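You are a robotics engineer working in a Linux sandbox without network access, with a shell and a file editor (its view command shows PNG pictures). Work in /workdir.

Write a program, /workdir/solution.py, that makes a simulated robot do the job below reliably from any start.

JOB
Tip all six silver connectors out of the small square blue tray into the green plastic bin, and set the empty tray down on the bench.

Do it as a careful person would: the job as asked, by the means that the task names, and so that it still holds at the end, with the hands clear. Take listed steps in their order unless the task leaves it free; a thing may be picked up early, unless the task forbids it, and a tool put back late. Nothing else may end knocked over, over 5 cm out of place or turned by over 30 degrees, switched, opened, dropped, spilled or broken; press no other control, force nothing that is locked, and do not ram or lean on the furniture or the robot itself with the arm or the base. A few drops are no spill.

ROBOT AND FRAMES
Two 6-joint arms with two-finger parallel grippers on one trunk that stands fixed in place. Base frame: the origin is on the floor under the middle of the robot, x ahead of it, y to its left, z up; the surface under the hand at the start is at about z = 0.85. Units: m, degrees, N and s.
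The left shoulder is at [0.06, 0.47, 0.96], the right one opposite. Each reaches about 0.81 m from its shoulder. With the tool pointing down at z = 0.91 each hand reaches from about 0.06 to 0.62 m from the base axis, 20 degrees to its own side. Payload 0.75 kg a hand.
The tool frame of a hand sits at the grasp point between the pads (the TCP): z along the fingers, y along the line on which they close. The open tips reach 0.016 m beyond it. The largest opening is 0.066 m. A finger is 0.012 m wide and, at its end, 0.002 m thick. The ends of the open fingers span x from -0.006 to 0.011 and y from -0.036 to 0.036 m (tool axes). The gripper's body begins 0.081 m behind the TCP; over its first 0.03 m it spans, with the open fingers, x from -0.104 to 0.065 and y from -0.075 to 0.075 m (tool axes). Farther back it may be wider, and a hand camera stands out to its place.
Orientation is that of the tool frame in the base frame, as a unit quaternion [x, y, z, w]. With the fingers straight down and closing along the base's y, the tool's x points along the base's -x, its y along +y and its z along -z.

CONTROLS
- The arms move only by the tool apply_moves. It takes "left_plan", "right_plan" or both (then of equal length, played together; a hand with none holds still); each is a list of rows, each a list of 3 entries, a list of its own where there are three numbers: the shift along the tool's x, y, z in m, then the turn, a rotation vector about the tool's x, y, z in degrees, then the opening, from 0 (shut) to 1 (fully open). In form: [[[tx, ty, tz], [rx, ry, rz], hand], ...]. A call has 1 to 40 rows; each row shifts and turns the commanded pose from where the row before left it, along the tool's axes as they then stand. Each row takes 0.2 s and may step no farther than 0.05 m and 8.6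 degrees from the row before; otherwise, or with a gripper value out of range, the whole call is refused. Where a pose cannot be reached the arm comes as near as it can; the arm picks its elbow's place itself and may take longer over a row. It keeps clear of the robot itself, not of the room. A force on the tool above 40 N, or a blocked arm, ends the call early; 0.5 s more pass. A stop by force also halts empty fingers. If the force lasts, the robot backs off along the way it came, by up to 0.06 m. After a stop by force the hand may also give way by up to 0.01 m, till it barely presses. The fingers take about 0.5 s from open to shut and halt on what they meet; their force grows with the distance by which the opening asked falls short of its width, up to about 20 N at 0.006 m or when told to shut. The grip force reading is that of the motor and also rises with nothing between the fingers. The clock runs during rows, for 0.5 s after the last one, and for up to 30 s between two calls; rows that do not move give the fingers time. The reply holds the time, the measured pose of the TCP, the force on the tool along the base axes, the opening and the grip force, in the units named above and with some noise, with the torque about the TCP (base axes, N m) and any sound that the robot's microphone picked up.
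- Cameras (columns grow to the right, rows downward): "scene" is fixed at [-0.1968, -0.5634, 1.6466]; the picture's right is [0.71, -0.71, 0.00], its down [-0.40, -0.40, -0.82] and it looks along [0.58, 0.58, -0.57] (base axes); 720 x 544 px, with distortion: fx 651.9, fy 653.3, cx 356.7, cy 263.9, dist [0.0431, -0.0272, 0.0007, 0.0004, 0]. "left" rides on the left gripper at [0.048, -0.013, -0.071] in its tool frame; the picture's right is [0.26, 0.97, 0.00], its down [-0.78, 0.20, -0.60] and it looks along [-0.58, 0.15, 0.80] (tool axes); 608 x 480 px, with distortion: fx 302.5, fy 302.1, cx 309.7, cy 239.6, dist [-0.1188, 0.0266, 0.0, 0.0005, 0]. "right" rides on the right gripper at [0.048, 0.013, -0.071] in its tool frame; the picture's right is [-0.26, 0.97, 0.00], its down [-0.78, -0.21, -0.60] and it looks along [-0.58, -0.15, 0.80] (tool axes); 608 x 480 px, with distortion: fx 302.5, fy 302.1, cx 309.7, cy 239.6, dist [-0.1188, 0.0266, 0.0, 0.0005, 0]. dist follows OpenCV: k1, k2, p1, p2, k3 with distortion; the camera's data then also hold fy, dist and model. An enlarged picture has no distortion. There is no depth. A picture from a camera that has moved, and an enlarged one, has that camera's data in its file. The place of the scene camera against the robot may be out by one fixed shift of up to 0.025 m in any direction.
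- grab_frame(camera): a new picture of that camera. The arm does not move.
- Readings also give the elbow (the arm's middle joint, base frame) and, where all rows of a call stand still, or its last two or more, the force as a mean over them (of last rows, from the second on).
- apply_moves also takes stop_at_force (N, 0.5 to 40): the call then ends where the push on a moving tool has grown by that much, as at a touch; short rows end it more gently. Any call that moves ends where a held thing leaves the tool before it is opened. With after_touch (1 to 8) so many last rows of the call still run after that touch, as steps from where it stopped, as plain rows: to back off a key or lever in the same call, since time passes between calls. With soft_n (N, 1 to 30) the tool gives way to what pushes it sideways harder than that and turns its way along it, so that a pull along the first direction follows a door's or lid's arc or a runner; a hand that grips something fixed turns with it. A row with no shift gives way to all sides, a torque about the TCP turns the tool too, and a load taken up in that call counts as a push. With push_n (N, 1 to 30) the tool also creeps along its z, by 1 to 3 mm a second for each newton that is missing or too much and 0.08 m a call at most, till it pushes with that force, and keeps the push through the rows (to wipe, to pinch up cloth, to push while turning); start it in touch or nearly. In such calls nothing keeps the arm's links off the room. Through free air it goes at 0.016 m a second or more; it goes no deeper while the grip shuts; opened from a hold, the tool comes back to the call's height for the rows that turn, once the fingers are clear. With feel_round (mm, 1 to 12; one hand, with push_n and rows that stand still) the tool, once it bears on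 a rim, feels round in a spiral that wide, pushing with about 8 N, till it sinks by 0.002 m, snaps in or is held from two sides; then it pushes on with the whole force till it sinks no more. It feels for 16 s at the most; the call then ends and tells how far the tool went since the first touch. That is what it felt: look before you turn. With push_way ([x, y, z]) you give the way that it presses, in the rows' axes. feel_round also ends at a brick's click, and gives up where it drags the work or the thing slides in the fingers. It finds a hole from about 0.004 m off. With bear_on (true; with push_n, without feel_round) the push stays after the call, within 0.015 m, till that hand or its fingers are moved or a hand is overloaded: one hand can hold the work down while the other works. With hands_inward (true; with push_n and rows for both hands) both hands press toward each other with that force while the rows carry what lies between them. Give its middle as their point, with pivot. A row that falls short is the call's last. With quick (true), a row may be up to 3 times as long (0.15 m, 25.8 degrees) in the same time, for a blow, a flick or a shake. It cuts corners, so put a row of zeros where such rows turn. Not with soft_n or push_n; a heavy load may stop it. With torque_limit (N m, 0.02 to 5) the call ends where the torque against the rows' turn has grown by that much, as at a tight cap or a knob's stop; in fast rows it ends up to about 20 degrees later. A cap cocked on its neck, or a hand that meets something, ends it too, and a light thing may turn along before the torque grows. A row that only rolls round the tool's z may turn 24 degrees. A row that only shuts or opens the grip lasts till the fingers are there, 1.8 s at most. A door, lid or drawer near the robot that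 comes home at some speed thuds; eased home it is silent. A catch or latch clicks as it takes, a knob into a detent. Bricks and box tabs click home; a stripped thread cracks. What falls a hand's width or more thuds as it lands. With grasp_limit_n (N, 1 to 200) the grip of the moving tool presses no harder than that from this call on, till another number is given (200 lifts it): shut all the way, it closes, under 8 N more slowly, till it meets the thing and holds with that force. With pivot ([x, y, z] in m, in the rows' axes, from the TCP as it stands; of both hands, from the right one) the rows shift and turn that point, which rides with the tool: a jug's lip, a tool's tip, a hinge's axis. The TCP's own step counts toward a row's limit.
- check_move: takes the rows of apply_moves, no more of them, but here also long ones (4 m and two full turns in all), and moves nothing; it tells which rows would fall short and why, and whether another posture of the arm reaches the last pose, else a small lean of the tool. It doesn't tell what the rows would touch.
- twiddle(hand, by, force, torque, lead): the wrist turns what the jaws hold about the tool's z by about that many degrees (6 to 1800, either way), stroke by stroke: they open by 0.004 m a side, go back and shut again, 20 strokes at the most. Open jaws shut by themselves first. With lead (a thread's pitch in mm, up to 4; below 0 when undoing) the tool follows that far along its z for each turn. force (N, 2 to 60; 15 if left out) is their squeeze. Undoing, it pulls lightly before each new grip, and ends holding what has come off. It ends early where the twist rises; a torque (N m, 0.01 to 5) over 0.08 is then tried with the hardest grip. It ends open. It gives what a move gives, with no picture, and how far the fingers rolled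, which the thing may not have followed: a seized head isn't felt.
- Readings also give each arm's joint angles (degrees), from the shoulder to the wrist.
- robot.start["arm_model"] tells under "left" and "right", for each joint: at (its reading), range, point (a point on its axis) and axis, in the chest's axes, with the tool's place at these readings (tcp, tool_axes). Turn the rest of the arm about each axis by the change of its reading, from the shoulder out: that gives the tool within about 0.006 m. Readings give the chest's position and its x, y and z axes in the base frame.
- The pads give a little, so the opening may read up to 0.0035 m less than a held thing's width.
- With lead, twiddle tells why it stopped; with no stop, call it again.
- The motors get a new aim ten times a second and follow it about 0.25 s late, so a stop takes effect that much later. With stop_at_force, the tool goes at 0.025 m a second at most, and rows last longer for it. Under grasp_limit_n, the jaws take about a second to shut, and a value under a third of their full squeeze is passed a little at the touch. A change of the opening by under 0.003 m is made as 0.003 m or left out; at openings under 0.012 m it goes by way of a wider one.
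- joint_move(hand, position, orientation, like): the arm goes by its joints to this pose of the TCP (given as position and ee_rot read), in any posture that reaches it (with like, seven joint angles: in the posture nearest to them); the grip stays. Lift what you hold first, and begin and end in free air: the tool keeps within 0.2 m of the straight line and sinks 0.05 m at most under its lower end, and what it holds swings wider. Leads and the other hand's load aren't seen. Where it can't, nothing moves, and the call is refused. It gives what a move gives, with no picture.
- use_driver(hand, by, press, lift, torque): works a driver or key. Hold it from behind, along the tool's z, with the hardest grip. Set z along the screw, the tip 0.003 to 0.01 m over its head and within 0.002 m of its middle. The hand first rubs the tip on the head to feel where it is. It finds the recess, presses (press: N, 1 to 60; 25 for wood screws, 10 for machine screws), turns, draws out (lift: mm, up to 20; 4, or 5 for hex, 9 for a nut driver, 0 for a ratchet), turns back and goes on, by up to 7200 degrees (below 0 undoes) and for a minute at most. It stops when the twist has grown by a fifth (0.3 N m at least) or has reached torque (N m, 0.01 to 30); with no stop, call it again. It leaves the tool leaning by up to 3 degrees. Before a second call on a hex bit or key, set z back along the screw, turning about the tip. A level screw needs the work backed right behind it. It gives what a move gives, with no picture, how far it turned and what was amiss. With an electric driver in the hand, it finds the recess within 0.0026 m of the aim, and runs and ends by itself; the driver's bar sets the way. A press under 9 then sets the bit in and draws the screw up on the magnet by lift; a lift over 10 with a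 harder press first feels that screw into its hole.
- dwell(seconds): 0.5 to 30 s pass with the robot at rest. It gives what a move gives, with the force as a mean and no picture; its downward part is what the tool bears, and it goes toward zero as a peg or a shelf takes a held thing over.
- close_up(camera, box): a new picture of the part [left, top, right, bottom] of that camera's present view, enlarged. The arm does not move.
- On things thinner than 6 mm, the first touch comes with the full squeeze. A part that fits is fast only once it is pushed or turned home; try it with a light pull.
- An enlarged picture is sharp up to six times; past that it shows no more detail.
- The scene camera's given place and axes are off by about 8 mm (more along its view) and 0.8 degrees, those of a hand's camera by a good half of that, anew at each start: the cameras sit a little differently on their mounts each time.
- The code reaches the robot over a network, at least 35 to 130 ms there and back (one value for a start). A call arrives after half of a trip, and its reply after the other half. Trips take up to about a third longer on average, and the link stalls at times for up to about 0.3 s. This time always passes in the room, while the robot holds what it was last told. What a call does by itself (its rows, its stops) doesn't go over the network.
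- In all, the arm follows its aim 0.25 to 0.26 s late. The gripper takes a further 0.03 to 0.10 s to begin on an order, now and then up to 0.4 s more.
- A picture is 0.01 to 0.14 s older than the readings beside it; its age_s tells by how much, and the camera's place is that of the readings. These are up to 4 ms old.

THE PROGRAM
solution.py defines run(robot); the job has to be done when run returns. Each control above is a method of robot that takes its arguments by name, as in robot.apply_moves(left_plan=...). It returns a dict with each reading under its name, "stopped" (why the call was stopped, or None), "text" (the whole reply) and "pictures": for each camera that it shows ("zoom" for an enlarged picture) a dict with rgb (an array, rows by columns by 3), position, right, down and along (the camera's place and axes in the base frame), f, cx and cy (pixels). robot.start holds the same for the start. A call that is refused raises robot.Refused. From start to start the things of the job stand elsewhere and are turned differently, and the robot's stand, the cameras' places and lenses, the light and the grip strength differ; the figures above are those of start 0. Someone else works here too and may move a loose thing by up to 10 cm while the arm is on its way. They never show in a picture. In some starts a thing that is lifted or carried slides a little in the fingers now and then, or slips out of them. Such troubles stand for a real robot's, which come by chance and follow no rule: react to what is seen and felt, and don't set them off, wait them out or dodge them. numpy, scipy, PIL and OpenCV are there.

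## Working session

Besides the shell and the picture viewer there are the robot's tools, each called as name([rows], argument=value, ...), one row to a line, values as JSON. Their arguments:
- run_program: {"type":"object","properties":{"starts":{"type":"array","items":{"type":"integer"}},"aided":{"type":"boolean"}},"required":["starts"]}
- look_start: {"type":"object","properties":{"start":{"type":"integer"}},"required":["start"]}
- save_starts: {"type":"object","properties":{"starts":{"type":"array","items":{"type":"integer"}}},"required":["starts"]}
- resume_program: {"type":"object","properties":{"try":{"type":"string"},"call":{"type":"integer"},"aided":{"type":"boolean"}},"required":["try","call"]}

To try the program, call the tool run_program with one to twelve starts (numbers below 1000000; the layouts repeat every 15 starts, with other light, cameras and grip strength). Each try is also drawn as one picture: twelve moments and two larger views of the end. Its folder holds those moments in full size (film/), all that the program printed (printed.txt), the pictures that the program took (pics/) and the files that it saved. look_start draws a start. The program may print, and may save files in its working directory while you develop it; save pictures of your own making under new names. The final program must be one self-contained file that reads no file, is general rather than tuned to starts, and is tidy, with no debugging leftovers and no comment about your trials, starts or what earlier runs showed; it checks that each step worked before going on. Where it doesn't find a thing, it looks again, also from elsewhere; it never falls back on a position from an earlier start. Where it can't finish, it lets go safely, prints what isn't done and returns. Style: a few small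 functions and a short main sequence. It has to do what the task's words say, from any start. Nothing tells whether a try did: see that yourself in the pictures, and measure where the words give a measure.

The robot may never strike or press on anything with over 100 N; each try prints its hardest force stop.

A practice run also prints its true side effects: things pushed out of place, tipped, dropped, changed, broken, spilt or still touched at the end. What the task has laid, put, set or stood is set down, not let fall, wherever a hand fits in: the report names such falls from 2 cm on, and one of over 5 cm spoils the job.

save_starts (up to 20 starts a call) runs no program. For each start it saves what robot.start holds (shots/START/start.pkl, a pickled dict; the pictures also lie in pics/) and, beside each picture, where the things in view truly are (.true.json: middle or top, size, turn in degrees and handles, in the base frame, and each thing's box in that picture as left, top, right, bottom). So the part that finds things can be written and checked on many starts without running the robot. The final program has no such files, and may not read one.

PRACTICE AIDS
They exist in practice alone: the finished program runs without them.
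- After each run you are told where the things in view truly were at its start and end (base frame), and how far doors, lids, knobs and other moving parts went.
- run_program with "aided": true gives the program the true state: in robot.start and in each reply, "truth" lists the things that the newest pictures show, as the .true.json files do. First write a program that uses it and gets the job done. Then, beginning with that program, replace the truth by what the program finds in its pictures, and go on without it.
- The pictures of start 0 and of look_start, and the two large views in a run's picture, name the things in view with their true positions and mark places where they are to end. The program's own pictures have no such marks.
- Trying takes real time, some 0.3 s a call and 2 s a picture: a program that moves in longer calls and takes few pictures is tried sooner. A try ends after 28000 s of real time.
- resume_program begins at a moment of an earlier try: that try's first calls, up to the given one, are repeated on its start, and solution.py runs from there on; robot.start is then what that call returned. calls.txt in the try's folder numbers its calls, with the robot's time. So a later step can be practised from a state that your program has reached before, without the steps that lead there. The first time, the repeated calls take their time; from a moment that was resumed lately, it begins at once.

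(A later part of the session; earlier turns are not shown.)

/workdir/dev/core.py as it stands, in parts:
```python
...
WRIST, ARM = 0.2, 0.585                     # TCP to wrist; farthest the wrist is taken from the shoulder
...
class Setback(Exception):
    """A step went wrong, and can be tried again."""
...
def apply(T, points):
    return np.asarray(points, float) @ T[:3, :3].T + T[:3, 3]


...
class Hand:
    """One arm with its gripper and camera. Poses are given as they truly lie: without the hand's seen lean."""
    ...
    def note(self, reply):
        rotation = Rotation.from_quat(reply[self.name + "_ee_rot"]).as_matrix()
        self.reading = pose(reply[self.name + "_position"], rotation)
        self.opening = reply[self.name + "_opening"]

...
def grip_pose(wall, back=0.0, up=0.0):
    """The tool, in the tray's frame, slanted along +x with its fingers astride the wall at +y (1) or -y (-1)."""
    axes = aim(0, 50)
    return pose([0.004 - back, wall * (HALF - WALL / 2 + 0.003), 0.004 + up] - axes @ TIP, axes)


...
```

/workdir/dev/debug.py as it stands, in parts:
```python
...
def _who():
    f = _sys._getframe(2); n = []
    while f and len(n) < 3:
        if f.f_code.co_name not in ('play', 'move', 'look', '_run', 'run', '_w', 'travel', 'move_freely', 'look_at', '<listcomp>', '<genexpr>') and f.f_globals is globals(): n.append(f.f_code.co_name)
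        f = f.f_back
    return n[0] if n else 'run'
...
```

View /workdir/runs/015_start49/film.png

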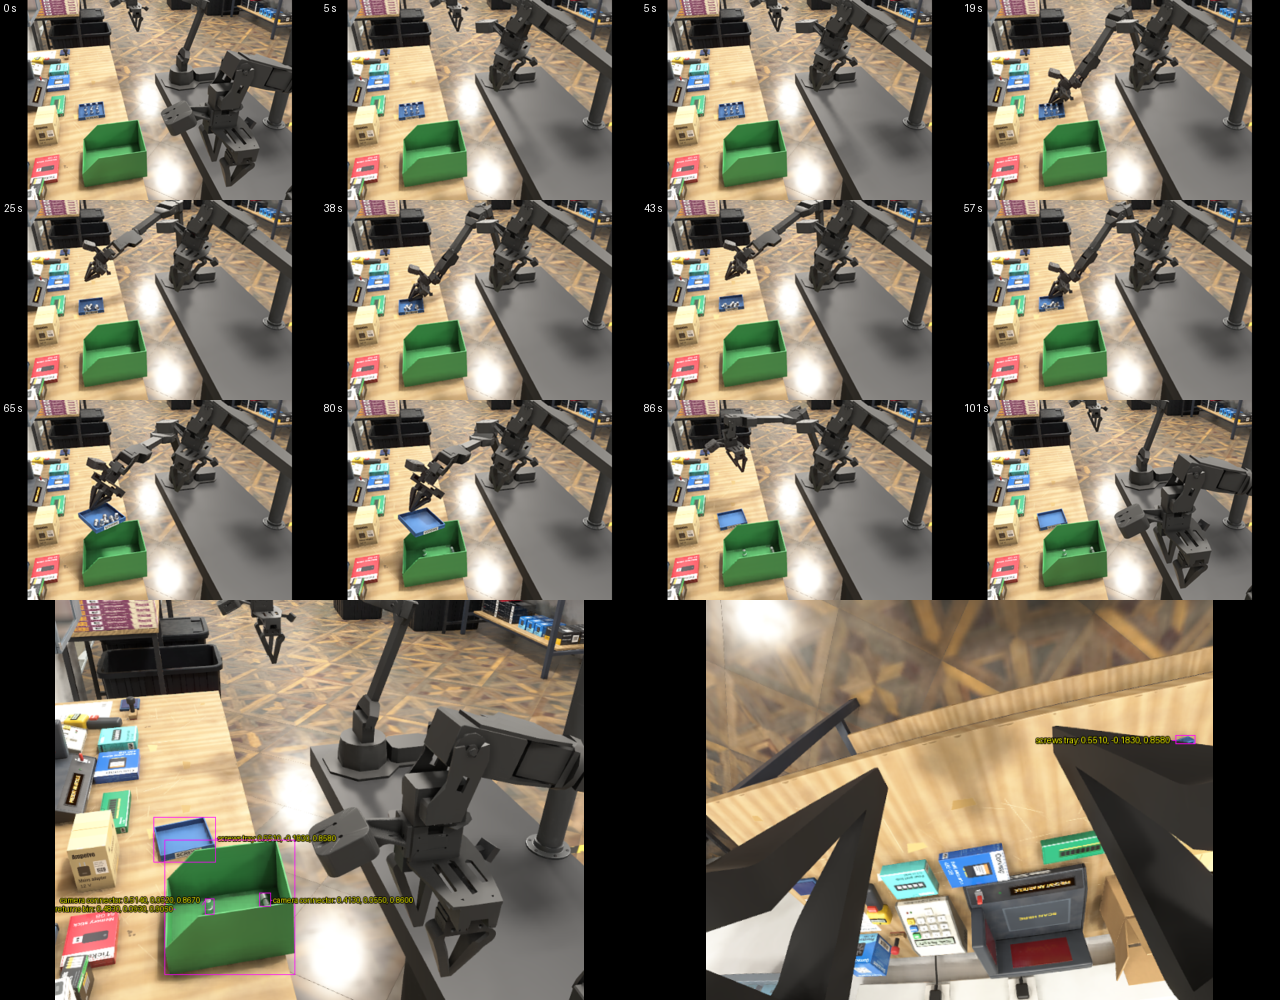

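```bash
cd /workdir; cat > dev/trace.py <<'EOF'

_tr = open('trace.txt', 'w')
_play = Hand.play
def _chunked(self, rows):
    if not self.holds_wall: return _play(self, rows)
    for i in range(0, len(rows), 3):
        z = self.robot.apply_moves(right_plan=[[*r, 0] for r in rows[i:i + 3]]); self.note(z)
        t = [x for x in z['truth'] if x['name'] == 'screws tray']
        rel = (apply(np.linalg.inv(self.reading @ np.linalg.inv(grip_pose(-1))), t[0]['centre']) * 1000).round().astype(int) if t else None
        print(z['time'], _who(), 'o', z['right_opening'], 'g', z['right_grip_force'], 'F %.0f' % np.linalg.norm(z['right_force']), 'elb', z['right_joint angles'][3],
              'd %.3f' % np.linalg.norm(apply(self.reading, (0, 0, -WRIST)) - self.shoulder), 'rel', rel, 'tilt', t and t[0]['tilt'], (z['stopped'] or '')[32:60], file=_tr, flush=True)
        if z['stopped']:
            self.command = self.reading; raise Setback(z['stopped'])
    self.robot.grab_frame(camera='right')
Hand.play = _chunked
def check_bin(watch): pass
EOF
cat dev/core.py dev/debug.py dev/trace.py > solution.py
```

```text
(no output)
```

run_program(starts=[32,43], aided=true)

```text
start 32: the program ran to its end; ended at 79 s after 75 calls; force stops 0; side effects: none; picture: runs/016_start32/film.png
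truly, at the start (base frame, m): screws tray middle [0.4, -0.15, 0.858], turned -180.0 degrees; returns bin middle [0.39, 0.14, 0.905], turned -20.0 degrees; camera connector middle [0.425, -0.128, 0.867], turned -180.0 degrees; camera connector middle [0.4, -0.128, 0.867], turned -180.0 degrees; camera connector middle [0.375, -0.128, 0.867], turned -180.0 degrees; camera connector middle [0.425, -0.172, 0.867], turned -180.0 degrees; camera connector middle [0.4, -0.172, 0.867], turned -180.0 degrees; camera connector middle [0.375, -0.172, 0.867], turned -180.0 degrees; charger box middle [0.565, 0.395, 0.91], turned -86.0 degrees; solid state drive box middle [0.557, -0.455, 0.861], turned 0.0 degrees; mouse box middle [0.57, 0.545, 0.875], turned 0.0 degrees; hub box middle [0.565, -0.615, 0.865], turned -90.0 degrees; battery box middle [0.565, 0.285, 0.877], turned -96.0 degrees; scan station power switch middle [0.643, -0.465, 0.892], turned to 50.0 degrees (shut 0.0, open 50.0)
truly, at the end (base frame, m): screws tray middle [0.402, -0.148, 0.858], turned -179.0 degrees; returns bin middle [0.39, 0.14, 0.905], turned -20.0 degrees; camera connector middle [0.404, 0.044, 0.867], turned -143.0 degrees; camera connector middle [0.351, 0.168, 0.86], turned 9.0 degrees; camera connector middle [0.315, 0.132, 0.86], turned -1.0 degrees; camera connector middle [0.345, 0.212, 0.86], turned 41.0 degrees; camera connector middle [0.372, 0.185, 0.86], turned -64.0 degrees; camera connector middle [0.318, 0.078, 0.86], turned -98.0 degrees; charger box middle [0.565, 0.395, 0.91], turned -86.0 degrees; solid state drive box middle [0.557, -0.455, 0.861], turned 0.0 degrees; mouse box middle [0.57, 0.545, 0.875], turned 0.0 degrees; hub box middle [0.565, -0.615,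 0.865], turned -90.0 degrees; battery box middle [0.565, 0.285, 0.877], turned -96.0 degrees; scan station power switch middle [0.643, -0.465, 0.892], turned to 50.0 degrees (shut 0.0, open 50.0)
truly, parts that move: scan station power switch turns from 0 (shut) to 50 (open) degrees: 50 at the start, 50 to 50 on the way, 50 at the end; parcel scale power switch turns from 0 (shut) to 50 (open) degrees: 50 at the start, 50 to 50 on the way, 50 at the end; order carton first long flap turns from 0 (shut) to 105 (open) degrees: 100.6 at the start, 100.6 to 100.6 on the way, 100.6 at the end; order carton second end flap turns from 0 (shut) to 105 (open) degrees: 109.5 at the start, 109.5 to 109.5 on the way, 109.5 at the end; order carton first end flap turns from 0 (shut) to 105 (open) degrees: 109.6 at the start, 109.6 to 109.6 on the way, 109.6 at the end; label printer power switch turns from 0 (shut) to 50 (open) degrees: 50 at the start, 50 to 50 on the way, 50 at the end
Done

start 43: the program ran to its end; ended at 83 s after 76 calls; force stops 1, the hardest at 40 N; side effects: none; picture: runs/016_start43/film.png
truly, at the start (base frame, m): screws tray middle [0.4, -0.1, 0.858], turned -180.0 degrees; returns bin middle [0.335, 0.198, 0.905], turned -170.0 degrees; camera connector middle [0.425, -0.078, 0.867], turned -180.0 degrees; camera connector middle [0.4, -0.078, 0.867], turned -180.0 degrees; camera connector middle [0.375, -0.078, 0.867], turned -180.0 degrees; camera connector middle [0.425, -0.122, 0.867], turned -180.0 degrees; camera connector middle [0.4, -0.122, 0.867], turned -180.0 degrees; camera connector middle [0.375, -0.122, 0.867], turned -180.0 degrees; charger box middle [0.565, 0.445, 0.91], turned -86.0 degrees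; solid state drive box middle [0.557, -0.405, 0.861], turned 0.0 degrees; hub box middle [0.565, -0.565, 0.865], turned -90.0 degrees; battery box middle [0.565, 0.335, 0.877], turned -96.0 degrees; mouse box middle [0.57, 0.595, 0.875], turned 0.0 degrees; scan station power switch middle [0.643, -0.415, 0.892], turned to 50.0 degrees (shut 0.0, open 50.0)
truly, at the end (base frame, m): screws tray middle [0.405, -0.095, 0.858], turned -180.0 degrees; returns bin middle [0.335, 0.198, 0.905], turned -170.0 degrees; camera connector middle [0.391, 0.241, 0.86], turned -78.0 degrees; camera connector middle [0.39, 0.156, 0.86], turned 64.0 degrees; camera connector middle [0.276, 0.15, 0.86], turned 21.0 degrees; camera connector middle [0.357, 0.187, 0.86], turned 143.0 degrees; camera connector middle [0.277, 0.23, 0.86], turned 102.0 degrees; camera connector middle [0.284, 0.165, 0.86], turned -79.0 degrees; charger box middle [0.565, 0.445, 0.91], turned -86.0 degrees; solid state drive box middle [0.557, -0.405, 0.861], turned 0.0 degrees; hub box middle [0.565, -0.565, 0.865], turned -90.0 degrees; battery box middle [0.565, 0.335, 0.877], turned -96.0 degrees; mouse box middle [0.57, 0.595, 0.875], turned 0.0 degrees; scan station power switch middle [0.643, -0.415, 0.892], turned to 50.0 degrees (shut 0.0, open 50.0)
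truly, parts that move: scan station power switch turns from 0 (shut) to 50 (open) degrees: 50 at the start, 50 to 50 on the way, 50 at the end; parcel scale power switch turns from 0 (shut) to 50 (open) degrees: 50 at the start, 50 to 50 on the way, 50 at the end; order carton first long flap turns from 0 (shut) to 105 (open) degrees: 100.6 at the start, 100.6 to 100.6 on the way, 100.6 at the end; order carton second end flap turns from 0 (shut) to 105 (open) degrees: 109.5 at the start, 109.5 to 109.5 on the way, 109.5 at the end; parcel scale tare key slides from 0 (shut) to 4 (open) mm: -0 at the start, -0 to -0 on the way, -0 at the end; order carton first end flap turns from 0 (shut) to 105 (open) degrees: 109.6 at the start, 109.6 to 109.6 on the way, 109.6 at the end
Looking again: stopped in row 3 (right hand): the force on the tool passed its limit at 40 N (the readings are from after the stop); the commanded pose is now the measured one
Done
```

```bash
cd /workdir; cat dev/core.py
```

```text
"""Tip the connectors out of the blue tray into the green bin and put the tray back on the bench.

The right hand pinches one wall of the tray and rolls it over the bin; the left hand's camera watches the bin.
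"""
from collections import namedtuple
from contextlib import suppress
from itertools import product

import cv2
import numpy as np
from scipy.optimize import least_squares
from scipy.spatial.transform import Rotation

CONNECTORS = 6
BENCH = 0.85
HALF, WALL, RIM = 0.055, 0.0035, 0.016      # the tray's half side, wall and height
BIN_RIM = 0.11
CARRY = BENCH + BIN_RIM + 0.065             # the tray's underside on its way; the arm may sag by 0.035
WRIST, ARM = 0.2, 0.585                     # TCP to wrist; farthest the wrist is taken from the shoulder
OPEN, AJAR = 0.066, 0.018                   # the fingers' opening: full, and astride the tray's wall
APPROACH = ((0.12, 0.065), (0.055, 0.042), (0.03, 0.026), (0.018, 0.019))     # looks: how far back and up from the grip

# Tool frame: the fingertips' corner on the camera's side, and the outer corners of camera, rail, motor and wrist.
TIP = np.array([0.009, 0.0, 0.016])
GRIPPER = np.array([*product([0.065], (-0.013, 0.013), [-0.084]),
                    *product((-0.025, 0.025), (-0.075, 0.075), (-0.073, -0.105)),
                    *product([-0.108], (-0.024, 0.024), (-0.09, -0.137)),
                    *product((-0.035, 0.035), (-0.035, 0.035), (-0.15, -0.22))])

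# A thing has its origin in the middle of its underside. hues: OpenCV hue; yaws: first guesses;
# distance: how far a hand camera stays off to see it whole.
Thing = namedtuple("Thing", "name corners hues yaws distance")
TRAY = Thing("tray", np.array(list(product((-HALF, HALF), (-HALF, HALF), (0, RIM)))),
             (98, 120), range(0, 90, 30), 0.28)
BIN = Thing("bin", np.array([(x, y, z) for x in (-0.085, 0.085) for y, z in
                             ((-0.1, 0), (0.1, 0), (0.1, BIN_RIM), (-0.05, BIN_RIM), (-0.1, 0.055))]),
            (36, 80), range(0, 360, 45), 0.40)

# seen: the pose as the camera has it; pose: set upright; edge, fill: how well the outline matches (0 to 1).
Sighting = namedtuple("Sighting", "view seen pose edge fill")


class Setback(Exception):
    """A step went wrong, and can be tried again."""


class FellShort(Setback):
    """The arm could not follow its way."""


class Impossible(Exception):
    """The job cannot be finished."""


# ---------------------------------------------------------------- poses (4 x 4 matrices)

def pose(place=(0, 0, 0), rotation=np.eye(3)):
    T = np.eye(4)
    T[:3, :3], T[:3, 3] = rotation, place
    return T


def turn(axes, *degrees):
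    return Rotation.from_euler(axes, np.squeeze(degrees), degrees=True).as_matrix()


def aim(heading, slant):
    """Tool axes with the fingers slanted from straight down toward the heading."""
    return turn("ZY", heading, -slant) @ np.diag([-1.0, 1.0, -1.0])


def about(point, rotation):
    return pose(point - rotation @ point, rotation)


def apply(T, points):
    return np.asarray(points, float) @ T[:3, :3].T + T[:3, 3]


def raised(T, by):
    return pose((0, 0, by)) @ T


def bearing(vector):
    return np.degrees(np.arctan2(vector[1], vector[0]))


def apart(A, B):
    return np.linalg.norm(A[:3, 3] - B[:3, 3])


def righting(T):
    """The least rotation that sets a pose upright."""
    return Rotation.align_vectors([[0, 0, 1]], [T[:3, 2]])[0].as_matrix()


def camera_pose(picture):
    return pose(picture["position"], np.transpose([picture["right"], picture["down"], picture["along"]]))


# ---------------------------------------------------------------- seeing

class View:
    """One picture, with the ray of each pixel in the base frame. The camera may lean about the pivot."""

    def __init__(self, picture, camera=None, pivot=None):
        camera = camera_pose(picture) if camera is None else camera
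        self.f, self.eye = picture["f"], camera[:3, 3]
        self.pivot = self.eye if pivot is None else pivot
        hsv = cv2.cvtColor(cv2.GaussianBlur(picture["rgb"], (0, 0), 0.7), cv2.COLOR_RGB2HSV)
        self.hue, self.saturation, self.value = np.moveaxis(hsv.astype(int), 2, 0)
        self.black = self.value < 0.3 * np.percentile(self.value, 80)
        lens = np.array([[self.f, 0, picture["cx"]], [0, picture.get("fy", self.f), picture["cy"]], [0, 0, 1]])
        pixels = np.indices(hsv.shape[:2], float)[::-1].reshape(2, -1).T.copy()
        flat = cv2.undistortPoints(pixels[:, None], lens, np.array(picture.get("dist", [0] * 5), float))
        rays = flat[:, 0] @ camera[:3, :2].T + camera[:3, 2]
        self.rays = (rays / np.linalg.norm(rays, axis=1, keepdims=True)).reshape(hsv.shape)

    def coloured(self, thing):
        return ((self.hue >= thing.hues[0]) & (self.hue <= thing.hues[1])
                & (self.saturation >= 65) & (self.saturation * self.value >= 20 * 255))

    def scale(self, T):
        """Pixels to the metre at a pose."""
        return self.f / np.linalg.norm(T[:3, 3] - self.eye)

    def on_level(self, rays, z, T=np.eye(4)):
        """Where rays meet the plane at height z in the frame T, in that frame."""
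        eye, rays = apply(np.linalg.inv(T), self.eye), rays @ T[:3, :3]
        return eye + rays * (z - eye[2]) / np.minimum(rays[..., 2:], -1e-6)

    def outside(self, thing, T, rays):
        """How many pixels each ray passes outside the outline of a thing at pose T (below 0: inside)."""
        sight = apply(T, thing.corners) - self.eye
        first, second = np.triu_indices(len(sight), 1)
        planes = np.cross(sight[first], sight[second])
        planes /= np.linalg.norm(planes, axis=1, keepdims=True)
        planes = np.vstack([planes, -planes])
        planes = planes[(planes @ sight.T).max(axis=1) < 1e-9]
        return self.f * (rays @ planes.T).max(axis=-1, initial=-1)

    def edge_rays(self, mask):
        """Up to 300 rays along the outer edge of a mask, but not along the black gripper or the picture's border."""
        grown = cv2.dilate(mask.astype(np.uint8), cv2.getStructuringElement(cv2.MORPH_CROSS, (3, 3)))
        contours = cv2.findContours(grown, cv2.RETR_EXTERNAL, cv2.CHAIN_APPROX_NONE)[0]
        x, y = np.vstack([np.zeros((0, 1, 2), int), *contours])[:, 0].T
        hidden = np.pad((self.black & ~mask)[1:-1, 1:-1], 1, constant_values=True)
        keep = cv2.blur(hidden.astype(np.float32), (5, 5))[y, x] < 0.18
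        return self.rays[y[keep], x[keep]][::1 + keep.sum() // 300]

    def upright(self, T):
        """The pose of a thing that stands level, without the camera's lean."""
        return about(self.pivot, righting(T)) @ T


def largest_patch(mask):
    labels = cv2.connectedComponents(mask.astype(np.uint8))[1]
    return labels == 1 + np.bincount(labels.ravel(), minlength=2)[1:].argmax()


def without_specks(mask, size=3):
    return cv2.morphologyEx(mask.astype(np.uint8), cv2.MORPH_OPEN, np.ones((size, size), np.uint8)) > 0


def fit(view, thing, rays, guess, doubt, tolerances):
    """The pose near guess whose outline follows the edge rays, to finer and finer tolerances (pixels).

    doubt: of the thing's x, y, z (m) and yaw, and of the camera's lean (degrees)."""
    sigma = np.array([*doubt[:3], *np.radians([doubt[3], doubt[4], doubt[4]])])
    level, lean = view.upright(guess), righting(guess).T

    def seen(x):
        x = x * sigma
        tilt = Rotation.from_rotvec([x[4], x[5], 0]).as_matrix() @ lean
        return about(view.pivot, tilt) @ level @ pose(x[:3], Rotation.from_rotvec([0, 0, x[3]]).as_matrix())

    def misfit(x, tolerance):
        miss = view.outside(thing, seen(x), rays) / tolerance
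        return np.concatenate([0.5 * np.sign(miss) * np.sqrt(np.log1p(miss ** 2)), x])

    x = np.zeros(6)
    for tolerance in tolerances:
        x = least_squares(misfit, x, args=(tolerance,), method="lm", max_nfev=120, xtol=1e-3, ftol=1e-4).x
    return seen(x)


def rated(view, thing, T, mask):
    """A sighting, rated by the share of the mask's edge on the outline and of the outline filled by the mask."""
    rays = view.edge_rays(mask)
    inside = (view.outside(thing, T, view.rays[::2, ::2]) < 0) & (mask | ~view.black)[::2, ::2]
    if len(rays) < 20 or not inside.any():
        return Sighting(view, T, view.upright(T), 0.0, 0.0)
    edge = np.mean(abs(view.outside(thing, T, rays)) < max(2, 0.0012 * view.scale(T)))
    return Sighting(view, T, view.upright(T), edge, mask[::2, ::2][inside].mean())


def sightings(view, thing, lean):
    """Each patch on the bench with the thing's colour and about its size, the best match first."""
    _, labels, stats, _ = cv2.connectedComponentsWithStats(view.coloured(thing).astype(np.uint8))
    size, found = np.ptp(thing.corners, axis=0), []
    for label in np.flatnonzero(stats[1:, cv2.CC_STAT_AREA] > 150) + 1:
        mask = labels == label
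        x, y, _ = view.on_level(view.rays[mask].mean(axis=0), BENCH + size[2] / 2)
        place = pose((x, y, BENCH))
        area = mask.sum() / view.scale(place) ** 2
        if 0.1 < x < 0.8 and abs(y) < 0.8 and 0.15 < area / (size[0] * size[1]) < 3:
            rays = view.edge_rays(mask)
            fits = [fit(view, thing, rays[::3], place @ pose(rotation=turn("z", yaw)),
                        (0.1, 0.1, 0.006, 60, lean), (0.01 * view.scale(place), 2)) for yaw in thing.yaws]
            T = min(fits, key=lambda T: np.minimum(abs(view.outside(thing, T, rays)), 3).sum())
            found.append(rated(view, thing, fit(view, thing, rays, T, (0.03, 0.03, 0.005, 10, lean / 2), [1]), mask))
    return sorted(found, key=lambda s: -s.edge * s.fill)


def follow(view, thing, guess, doubt):
    """A sighting of a thing that should be close to guess."""
    reach = 2.5 * max(doubt[:3]) * view.scale(guess)
    mask = largest_patch(view.coloured(thing) & (view.outside(thing, guess, view.rays) < reach))
    return rated(view, thing, fit(view, thing, view.edge_rays(mask), guess, doubt, (reach / 4, 4, 1.5)), mask)


def contents(tray, least=0.004):
    """Points (tray frame) of whatever lies in a sighted tray and is at least so wide."""
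    view = tray.view
    points = view.on_level(view.rays, RIM, tray.seen)
    other = (abs(points[..., :2]).max(axis=-1) < HALF - WALL) & ~view.coloured(TRAY) & ~view.black
    return points[without_specks(other, round(least * view.scale(tray.seen)))]


def is_tray(sighting):
    """Connectors hide little of a tray; a blue carton has a broad label."""
    return sighting.fill > 0.78 and not len(contents(sighting, 0.026))


def is_full_tray(sighting):
    return is_tray(sighting) and len(contents(sighting)) > 0


def is_bin(sighting):
    return sighting.fill > 0.75


def count_connectors(sighting):
    """How many connectors lie in a bin sighted from straight above; those that touch are told by their area."""
    view = sighting.view
    inside = (view.outside(BIN, sighting.seen, view.rays) < -4) & ~view.black
    silver = without_specks(inside & (view.saturation < 0.6 * np.median(view.saturation[inside])))
    patches = cv2.connectedComponentsWithStats(silver.astype(np.uint8))[2][1:, cv2.CC_STAT_AREA]
    return sum(max(1, round(area / 0.0003)) for area in patches / view.scale(sighting.seen) ** 2 if area > 0.00005)


def camera_shift(view, brightest, tool):
    """How far a hand camera sits from its given place (tool axes), from the open fingertips; None if unclear.

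    brightest: each pixel's highest value in pictures from several poses, in which only the fingers stay dark."""
    rays, eye = view.rays @ tool[:3, :3], apply(np.linalg.inv(tool), view.eye)
    across, wanted = [], []
    for side in (-1, 1):
        tip = TIP + [0, side * 0.0335, 0]
        sight = (tip - eye) / np.linalg.norm(tip - eye)
        near = rays @ sight > np.cos(0.25)
        dark = brightest < np.percentile(brightest[near], [3, 50]) @ [0.6, 0.4]
        finger = rays[largest_patch(without_specks(near & dark))]
        if not len(finger):
            return None
        ray = finger[np.argmax(finger @ (np.cross(sight, [0, -1, 0]) - [0, side * 0.45, 0]))]
        across.append(np.eye(3) - np.outer(ray, ray))
        wanted.append(across[-1] @ (tip - eye))
    shift, miss = np.linalg.lstsq(np.vstack(across), np.concatenate(wanted), rcond=None)[:2]
    return shift if miss[0] < 0.0012 ** 2 and np.linalg.norm(shift) < 0.02 else None


# ---------------------------------------------------------------- the hands

class Hand:
    """One arm with its gripper and camera. Poses are given as they truly lie: without the hand's seen lean."""

    def __init__(self, robot, name):
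        self.robot, self.name = robot, name
        self.shoulder = np.add(robot.start["chest position"], robot.start["arm_model"][name]["point"][1])
        self.note(robot.start)
        self.home = self.command = self.reading
        self.home_joints = robot.start[name + "_joint angles"]
        self.asked_opening = self.opening
        picture = robot.start["pictures"][name]
        self.mount = np.linalg.inv(self.reading) @ camera_pose(picture)
        self.brightest = View(picture).value
        self.lean, self.shift = np.eye(3), np.zeros(3)

    def note(self, reply):
        rotation = Rotation.from_quat(reply[self.name + "_ee_rot"]).as_matrix()
        self.reading = pose(reply[self.name + "_position"], rotation)
        self.opening = reply[self.name + "_opening"]

    @property
    def tool(self):
        return about(self.reading[:3, 3], self.lean) @ self.reading

    @property
    def holds_wall(self):
        return self.asked_opening == 0 and 0.0008 < self.opening < WALL + 0.002

    def overreach(self, T):
        return np.linalg.norm(apply(T, (0, 0, -WRIST)) - self.shoulder) - ARM

    def wrist_bend(self, T):
        """Degrees between forearm and tool. Near 0 the wrist has to spin round to follow."""
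        to_wrist = apply(T, (0, 0, -WRIST)) - self.shoulder
        rise = np.arctan2(to_wrist[2], np.hypot(*to_wrist[:2])) - np.arccos(min(1, np.linalg.norm(to_wrist) / 0.606))
        forearm = turn("ZY", bearing(to_wrist), -np.degrees(rise))[:, 0]
        return np.degrees(np.arccos(forearm @ T[:3, 2]))

    def play(self, rows):
        for first in range(0, len(rows), 40):
            plan = [[*row, min(1.0, self.asked_opening / OPEN)] for row in rows[first:first + 40]]
            reply = self.robot.apply_moves(**{self.name + "_plan": plan})
            self.note(reply)
            if reply["stopped"] or "out of reach" in reply["text"]:
                self.command = self.reading
                raise Setback(reply["stopped"]) if reply["stopped"] else FellShort(f"the {self.name} hand fell short")

    def move(self, *targets, step=0.035, swing=7, onward=False):
        """Go through the poses in straight lines. onward: the arm goes on as it came, trailing by as much."""
        start = here = self.reading if onward else self.command
        rows = []
        for target in targets:
            target = about(target[:3, 3], self.lean.T) @ target
            shift = target[:3, 3] - here[:3, 3]
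            spin = Rotation.from_matrix(here[:3, :3].T @ target[:3, :3]).as_rotvec(degrees=True)
            count = int(max(np.linalg.norm(shift) / step, np.linalg.norm(spin) / swing)) + 1
            for row in range(count):
                axes = here[:3, :3] @ Rotation.from_rotvec(spin * row / count, degrees=True).as_matrix()
                rows.append([(shift @ axes / count).tolist(), (spin / count).tolist()])
            here = target
        self.command = self.command @ np.linalg.inv(start) @ here
        self.play(rows)

    def grip(self, opening):
        self.asked_opening = opening
        self.play([[[0, 0, 0], [0, 0, 0]]] * 3)

    def move_freely(self, target):
        """Move the empty hand straight, or by its joints where the arm's posture is in the way."""
        try:
            self.move(target)
        except FellShort:
            self.note(self.robot.joint_move(hand=self.name, position=target[:3, 3].tolist(), like=self.home_joints,
                                            orientation=Rotation.from_matrix(target[:3, :3]).as_quat().tolist()))
            self.command = target

    def travel(self, target):
        """Go to a pose high above the bench with open fingers, rising clear of things first."""
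        self.lean = np.eye(3)
        if self.tool[2, 3] < CARRY - 0.01:
            self.move_freely(raised(self.tool, CARRY + 0.015 - self.tool[2, 3]))
        self.asked_opening = OPEN
        self.move_freely(target)

    def look(self):
        picture = self.robot.grab_frame(camera=self.name)["pictures"][self.name]
        self.reading = camera_pose(picture) @ np.linalg.inv(self.mount)
        if self.opening > OPEN - 0.001:
            view = View(picture)
            self.brightest = np.maximum(self.brightest, view.value)
            shift = camera_shift(view, self.brightest, self.reading)
            self.shift = self.shift if shift is None else shift
        return View(picture, self.tool @ pose(self.shift) @ self.mount, self.reading[:3, 3])

    def look_at(self, place, distance, least_slant=-10, roll=0):
        """A view with the place between the open fingertips, from as steeply above as the arm reaches."""
        sight = TIP - self.mount[:3, 3]
        point = self.mount[:3, 3] + distance * sight / np.linalg.norm(sight)
        for slant in range(least_slant, 45, 5):
            axes = aim(bearing(place - self.shoulder), slant) @ turn("z", roll)
            target = pose(place - axes @ point, axes)
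            target[2, 3] = max(target[2, 3], CARRY + 0.015)
            if self.overreach(target) < 0:
                break
        self.travel(target)
        return self.look()

    def level_by(self, sighting):
        """Take the hand's lean from a thing that stands level."""
        self.lean = righting(sighting.seen) @ self.lean
        return sighting.pose


# ---------------------------------------------------------------- the steps

def likely_places(hand, thing, wanted, last):
    """Where the thing was last seen, where the scene camera sees the like, then all over the hand's side."""
    if last is not None:
        yield last[:3, 3]
    scene = View(hand.robot.grab_frame(camera="scene")["pictures"]["scene"])
    found = [s for s in sightings(scene, thing, 1) if s.edge * s.fill > 0.2]
    yield from (s.pose[:3, 3] for s in sorted(found, key=lambda s: not wanted(s)))
    for y, x in product((0.15, 0.0, 0.3), (0.35, 0.52)):
        yield np.array([x, y * np.sign(hand.shoulder[1]), BENCH])


def find(hand, thing, wanted, last=None):
    """A clear sighting from above by the hand's camera."""
    visited = []
    for likely in likely_places(hand, thing, wanted, last):
        queue = [likely]
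        while queue and len(visited) < 16:
            place = queue.pop(0)
            if any(np.linalg.norm(place - other) < 0.03 for other in visited):
                continue
            visited.append(place)
            try:
                found = sightings(hand.look_at(place, thing.distance), thing, 3)
            except (Setback, hand.robot.Refused):
                continue
            for s in found:
                if np.linalg.norm(s.pose[:3, 3] - place) < 0.06 and s.edge > 0.7 and wanted(s):
                    return s
            queue += [s.pose[:3, 3] for s in found if s.edge * s.fill > 0.35]
    raise Impossible(f"the {thing.name} was not found")


class BinWatch:
    """Finds the bin from above, then keeps it in sight from aside."""

    def __init__(self, hand):
        self.hand, self.pose = hand, None
        self.locate()

    def locate(self):
        self.pose = find(self.hand, BIN, is_bin, self.pose).pose
        view = self.hand.look_at(self.pose[:3, 3] + [0, 0, BIN_RIM / 2], 0.46, least_slant=15)
        self.seen = follow(view, BIN, self.pose, (0.015, 0.015, 0.006, 4, 3)).seen

    def moved(self):
        now = follow(self.hand.look(), BIN, self.seen, (0.01, 0.01, 0.001, 2, 0.1))
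        return apart(now.seen, self.seen) > 0.012 or now.edge * now.fill < 0.35

    def in_the_way(self, points):
        """Whether any point is in or close to the bin."""
        near = abs(apply(np.linalg.inv(self.pose), points)) < BIN.corners.max(axis=0) + 0.02
        return near.all(axis=1).any()


def grip_pose(wall, back=0.0, up=0.0):
    """The tool, in the tray's frame, slanted along +x with its fingers astride the wall at +y (1) or -y (-1)."""
    axes = aim(0, 50)
    return pose([0.004 - back, wall * (HALF - WALL / 2 + 0.003), 0.004 + up] - axes @ TIP, axes)


def choose_grip(hand, tray, watch, rank):
    """The tray's pose, turned so that its +x is the way to come in, and the wall to pinch."""
    points, options = contents(tray), []
    for quarter, wall in product(range(0, 360, 90), (-1, 1)):
        turned = tray.pose @ pose(rotation=turn("z", quarter))
        way = [turned @ grip_pose(wall, back, up) for back, up in (*APPROACH, (0, 0), (0, CARRY - BENCH))]
        if any(hand.overreach(T) > 0 or hand.wrist_bend(T) > 100 or watch.in_the_way(apply(T, GRIPPER)) for T in way):
            continue
        x, y, _ = (points @ turn("z", quarter)).T
        under_finger = np.sum((abs(x + 0.008) < 0.022) & (y * wall > HALF - 0.015)) / tray.view.scale(tray.seen) ** 2
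        straight = min(hand.wrist_bend(T) for T in way) < 12
        awkward = abs(bearing(turned[:3, 0]) - 20) / 90 + (wall > 0)
        options.append((awkward + 3 * straight + under_finger / 0.00005, turned, wall))
    if not options:
        raise Impossible("the tray cannot be reached")
    return sorted(options, key=lambda option: option[0])[rank % len(options)][1:]


def pinch(hand, tray, wall):
    """Slide the fingers in astride the wall, looking at each stage, and shut them. Returns the tool's pose."""
    hand.move(tray @ grip_pose(wall, *APPROACH[0]))
    near = [s for s in sightings(hand.look(), TRAY, 3) if apart(s.pose, tray) < 0.05 and s.edge * s.fill > 0.4]
    if not near:
        raise Setback("the tray is no longer where it was")
    seen = hand.level_by(near[0])
    tray = seen @ pose(rotation=turn("z", 90 * round(bearing(seen[:3, :3].T @ tray[:3, 0]) / 90)))
    hand.asked_opening = AJAR
    for stage, (back, up) in enumerate(APPROACH[1:]):
        hand.move(tray @ grip_pose(wall, back, up), step=0.012, onward=stage > 0)
        sighting = follow(hand.look(), TRAY, tray, (0.001, 0.008, 0.0005, 1, 0.1))
        if sighting.fill < 0.7 or sighting.edge < 0.25 or apart(sighting.pose, tray) > 0.015:
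            raise Setback("the tray is no longer where it was")
        tray = hand.level_by(sighting)
    if abs((np.linalg.inv(tray) @ hand.tool - grip_pose(wall))[1, 3]) > 0.005:
        raise Setback("the fingers are not over the tray's wall")
    hand.move(tray @ grip_pose(wall, -0.002, -0.008), step=0.006, onward=True)
    hand.grip(0)
    if not hand.holds_wall:
        raise Setback("the fingers did not get the tray's wall")
    return hand.tool


def check_hold(hand, wall):
    """Make sure by feel and by sight that the tray is in the fingers."""
    held = follow(hand.look(), TRAY, hand.tool @ np.linalg.inv(grip_pose(wall)), (0.005, 0.005, 0.005, 3, 3))
    if not hand.holds_wall or held.fill < 0.7:
        raise Setback("the tray is not in the fingers")


def pour_pose(hand, bin_pose, wall, tilt):
    """The tool's pose with the tray rolled by tilt, its far lip over the bin's middle and all above the bin's rim."""
    grip, rolled = grip_pose(wall), turn("x", wall * tilt)
    outward = bearing(bin_pose[:3, 3] - hand.shoulder)
    axes = turn("z", outward + wall * 25 - bearing(rolled @ grip[:3, 2])) @ rolled
    lip = np.array([0, -wall * HALF, RIM])
    lowest = ((np.vstack([TRAY.corners, apply(grip, GRIPPER)]) - lip) @ axes.T)[:, 2].min()
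    height = np.interp(tilt, (0, 45), (CARRY, CARRY - 0.03)) - lowest
    tool = pose([*bin_pose[:2, 3], height] - axes @ lip, axes) @ grip
    short = max(0, 1.05 * hand.overreach(tool))
    if short > 0.065:
        raise Impossible("the bin is out of reach")
    return pose(turn("z", outward) @ [-short, 0, 0]) @ tool


def carry_to_bin(hand, watch, place, wall):
    for _ in range(3):
        hand.move(raised(place, CARRY - BENCH), step=0.02, swing=5)
        check_hold(hand, wall)
        if watch.moved():
            watch.locate()
        hand.move(pour_pose(hand, watch.pose, wall, 0), step=0.025, swing=5)
        if not watch.moved():
            return
    raise Setback("the bin does not stay where it is")


def tip_out(hand, bin_pose, wall):
    path = [pour_pose(hand, bin_pose, wall, tilt) for tilt in np.linspace(0, 120, 13)]
    hand.move(*path[1:], step=0.02, swing=4)
    hand.grip(0)
    hand.move(*(raised(T, 0.02) for T in path[-2::-1]))


def set_down(hand, watch, place, wall):
    """Put the held tray back where the tool pinched it, or as near as the bin allows, and let go."""
    if hand.tool[2, 3] > place[2, 3] + 0.06:
        hand.move(raised(place, CARRY - BENCH), step=0.025, swing=5)
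    with suppress(Impossible):
        if watch.moved():
            watch.locate()
    body = np.vstack([GRIPPER, apply(np.linalg.inv(grip_pose(wall)), TRAY.corners)])
    while watch.in_the_way(apply(place, body)):
        place = pose(turn("z", bearing(place[:3, 3] - watch.pose[:3, 3])) @ [0.01, 0, 0]) @ place
    hand.move(raised(place, hand.tool[2, 3] - place[2, 3]), raised(place, 0.03), step=0.02)
    hand.move(raised(place, -0.003), step=0.007, onward=True)
    hand.grip(AJAR)


def pour_once(hand, watch, tray, rank):
    """Pinch the tray, tip it over the bin and, whatever happens on the way, set it down."""
    turned, wall = choose_grip(hand, tray, watch, rank)
    place = pinch(hand, turned, wall)
    try:
        carry_to_bin(hand, watch, place, wall)
        tip_out(hand, watch.pose, wall)
    finally:
        for _ in range(3):
            if hand.holds_wall:
                with suppress(Setback):
                    set_down(hand, watch, place, wall)


def empty_tray(hand, watch):
    """Pour till the tray is seen standing empty on the bench."""
    tray = find(hand, TRAY, is_full_tray)
    for attempt in range(9):
        try:
            pour_once(hand, watch, tray, attempt // 3)
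        except Setback as setback:
            print("Looking again:", setback)
            hand.grip(AJAR)
        tray = find(hand, TRAY, is_tray, tray.pose)
        if not len(contents(tray)):
            return
    raise Impossible("connectors are still in the tray")


def check_bin(watch):
    """Count the connectors in the bin, with the camera swung round to look straight down into it."""
    counts = []
    for distance in (0.37, 0.33):
        view = watch.hand.look_at(watch.pose[:3, 3], distance, least_slant=25, roll=-160)
        counts.append(count_connectors(follow(view, BIN, watch.pose, (0.015, 0.015, 0.006, 4, 3))))
        if counts[-1] >= CONNECTORS:
            return
    raise Impossible(f"only {max(counts)} of the {CONNECTORS} connectors are seen in the bin")


def withdraw(hand):
    try:
        hand.travel(hand.home)
    except (Setback, hand.robot.Refused) as reason:
        print(f"The {hand.name} hand is not back:", reason)


def run(robot):
    hand, watcher = Hand(robot, "right"), Hand(robot, "left")
    try:
        watch = BinWatch(watcher)
        empty_tray(hand, watch)
        withdraw(hand)
        check_bin(watch)
        print("Done")
    except (Impossible, Setback, robot.Refused) as reason:
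        print("Not done:", reason)
        withdraw(hand)
    withdraw(watcher)
```

```bash
cd /workdir; cat dev/debug.py dev/trace.py; cat dev/ev.py; ls runs | tail -30
```

```text
# ======== development only ========
import pickle as _pk, sys as _sys, traceback as _tb
np.set_printoptions(precision=4, suppress=True, linewidth=200)
_log = open('log.txt', 'w')
def _p(*a): print(*a, file=_log, flush=True)
def _who():
    f = _sys._getframe(2); n = []
    while f and len(n) < 3:
        if f.f_code.co_name not in ('play', 'move', 'look', '_run', 'run', '_w', 'travel', 'move_freely', 'look_at', '<listcomp>', '<genexpr>') and f.f_globals is globals(): n.append(f.f_code.co_name)
        f = f.f_back
    return n[0] if n else 'run'
class _R:
    def __init__(s, r): s.r, s.start, s.Refused, s.n, s.truth = r, r.start, r.Refused, 0, None
    def __getattr__(s, k):
        def call(**kw):
            z = getattr(s.r, k)(**kw); s.n += 1; t = ''
            if 'truth' in z:
                s.truth = z['truth']
                t = [(x['name'][-4:], x['centre'], x['yaw'], x['tilt']) for x in z['truth'] if x['name'] in ('screws tray', 'returns bin')]
            if k == 'grab_frame':
                _pk.dump((dict(z['pictures'][kw['camera']]), z.get('truth')), open(f'p{s.n:03d}.pkl', 'wb'))
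                _p(s.n, 'PIC', kw['camera'], _who(), t)
            elif k == 'apply_moves':
                h = 'left' if 'left_plan' in kw else 'right'; H = _hands[h]
                _p(s.n, z['time'], h[0], _who(), len(kw[h + '_plan']), z[h + '_position'], 'trail', ((z[h + '_position'] - H.command[:3, 3]) * 1000).round().astype(int), 'o', z[h + '_opening'], 'F', z[h + '_force'], z['stopped'] or '', z.get('heard', ''), t)
            return z
        return call
_hands = {}
_init = Hand.__init__
def _i(self, robot, name): _init(self, robot, name); _hands[name] = self
Hand.__init__ = _i
_rated = rated
def rated(view, thing, T, mask):
    s = _rated(view, thing, T, mask); x = ''
    if thing is TRAY:
        x = 'tip', (apply(np.linalg.inv(T) @ min(_hands.values(), key=lambda h: apart(h.tool, T)).tool, TIP) * 1000).round(1)
    if s.edge * s.fill > .15: _p('     see', thing.name, s.pose[:3, 3].round(4), 'yaw %.1f' % bearing(s.pose[:3, 0]), 'lean', Rotation.from_matrix(righting(T).T).as_rotvec(degrees=True)[:2].round(1), 'e %.2f f %.2f' % (s.edge, s.fill), *x)
    return s
_count = count_connectors
def count_connectors(s):
    ys, xs = np.nonzero(s.view.outside(BIN, s.seen, s.view.rays) < 3)
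    z = _hands['left'].robot.close_up(camera='left', box=[int(xs.min()), int(ys.min()), int(xs.max()), int(ys.max())])
    _pk.dump((dict(z['pictures']['zoom']), z.get('truth')), open(f'z{_hands["left"].robot.n - 1:03d}.pkl', 'wb'))
    n = _count(s); _p('     count', n, 'eye', apply(np.linalg.inv(s.seen), s.view.eye).round(3)); return n
_run = run
def run(robot):
    try: _run(_R(robot))
    except Exception: _p(_tb.format_exc()); raise
    _p('shifts', [h.shift.round(4) for h in _hands.values()])

_tr = open('trace.txt', 'w')
_play = Hand.play
def _chunked(self, rows):
    if not self.holds_wall: return _play(self, rows)
    for i in range(0, len(rows), 3):
        z = self.robot.apply_moves(right_plan=[[*r, 0] for r in rows[i:i + 3]]); self.note(z)
        t = [x for x in z['truth'] if x['name'] == 'screws tray']
        rel = (apply(np.linalg.inv(self.reading @ np.linalg.inv(grip_pose(-1))), t[0]['centre']) * 1000).round().astype(int) if t else None
        print(z['time'], _who(), 'o', z['right_opening'], 'g', z['right_grip_force'], 'F %.0f' % np.linalg.norm(z['right_force']), 'elb', z['right_joint angles'][3],
              'd %.3f' % np.linalg.norm(apply(self.reading, (0, 0, -WRIST)) - self.shoulder), 'rel', rel, 'tilt', t and t[0]['tilt'], (z['stopped'] or '')[32:60], file=_tr, flush=True)
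        if z['stopped']:
            self.command = self.reading; raise Setback(z['stopped'])
    self.robot.grab_frame(camera='right')
Hand.play = _chunked
def check_bin(watch): pass
import sys,glob,pickle,re,numpy as np
for d in sorted(glob.glob(f'/workdir/runs/{sys.argv[1]}_*'),key=lambda x:int(x.split('start')[1])):
    L=open(d+'/log.txt').read().split('\n'); out=d.split('/')[-1]
    c,t=pickle.load(open(sorted(glob.glob(d+'/p0*.pkl')+glob.glob(d+'/p1*.pkl'))[-1],'rb'))
    if t:
        b=[x for x in t if x['name']=='returns bin']
        if b:
            a=np.radians(b[0]['yaw']); R=np.array([[np.cos(a),-np.sin(a)],[np.sin(a),np.cos(a)]])
            P=np.array([(np.array(x['centre'][:2])-b[0]['centre'][:2])@R for x in t if x['name']=='camera connector']).reshape(-1,2)
            out+=f' in {int(((abs(P[:,0])<.085)&(abs(P[:,1])<.1)).sum())}/{len(P)}'
    for i,l in enumerate(L):
        if re.search(' [rl] grip ',l) and re.search(' [rl] pinch ',L[i-1]):
            tips=[re.search(r'tip \[(.*)\]',x).group(1).split() for x in L[i-3:i] if 'tip [' in x]
            tr=lambda x:(re.search(r"\('tray', \[(.*?)\]",x) or [0,'0,0,0'])[1]
            y=[float(tr(x).split(',')[1]) for x in (L[i-1],l)]
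            out+=f" | C {tips[-1] if tips else ''} {re.search(r'trail .*? o',L[i-1])[0][6:-2]} dy {1000*(y[1]-y[0]):.0f} {re.search(r' o [0-9.]*',l)[0]}"
        if 'check_hold' in l and 'PIC' in l: out+=' held '+re.sub(r'.*lean','',L[i+1])
        if '     count' in l: out+=l
        if 'stopped' in l: out+=' STOP '+l[:20]+l[l.index('stopped'):][:70]
    print(re.sub(r' +',' ',out).replace("'",''),'|',open(d+'/printed.txt').read().replace('\n','; '))
013_start0
013_start1
013_start2
013_start3
013_start4
013_start5
013_start6
013_start7
013_start8
013_start9
014_start1
014_start13
014_start2
014_start3
014_start6
014_start7
015_start40
015_start41
015_start42
015_start43
015_start44
015_start45
015_start46
015_start47
015_start48
015_start49
015_start50
015_start51
016_start32
016_start43
```

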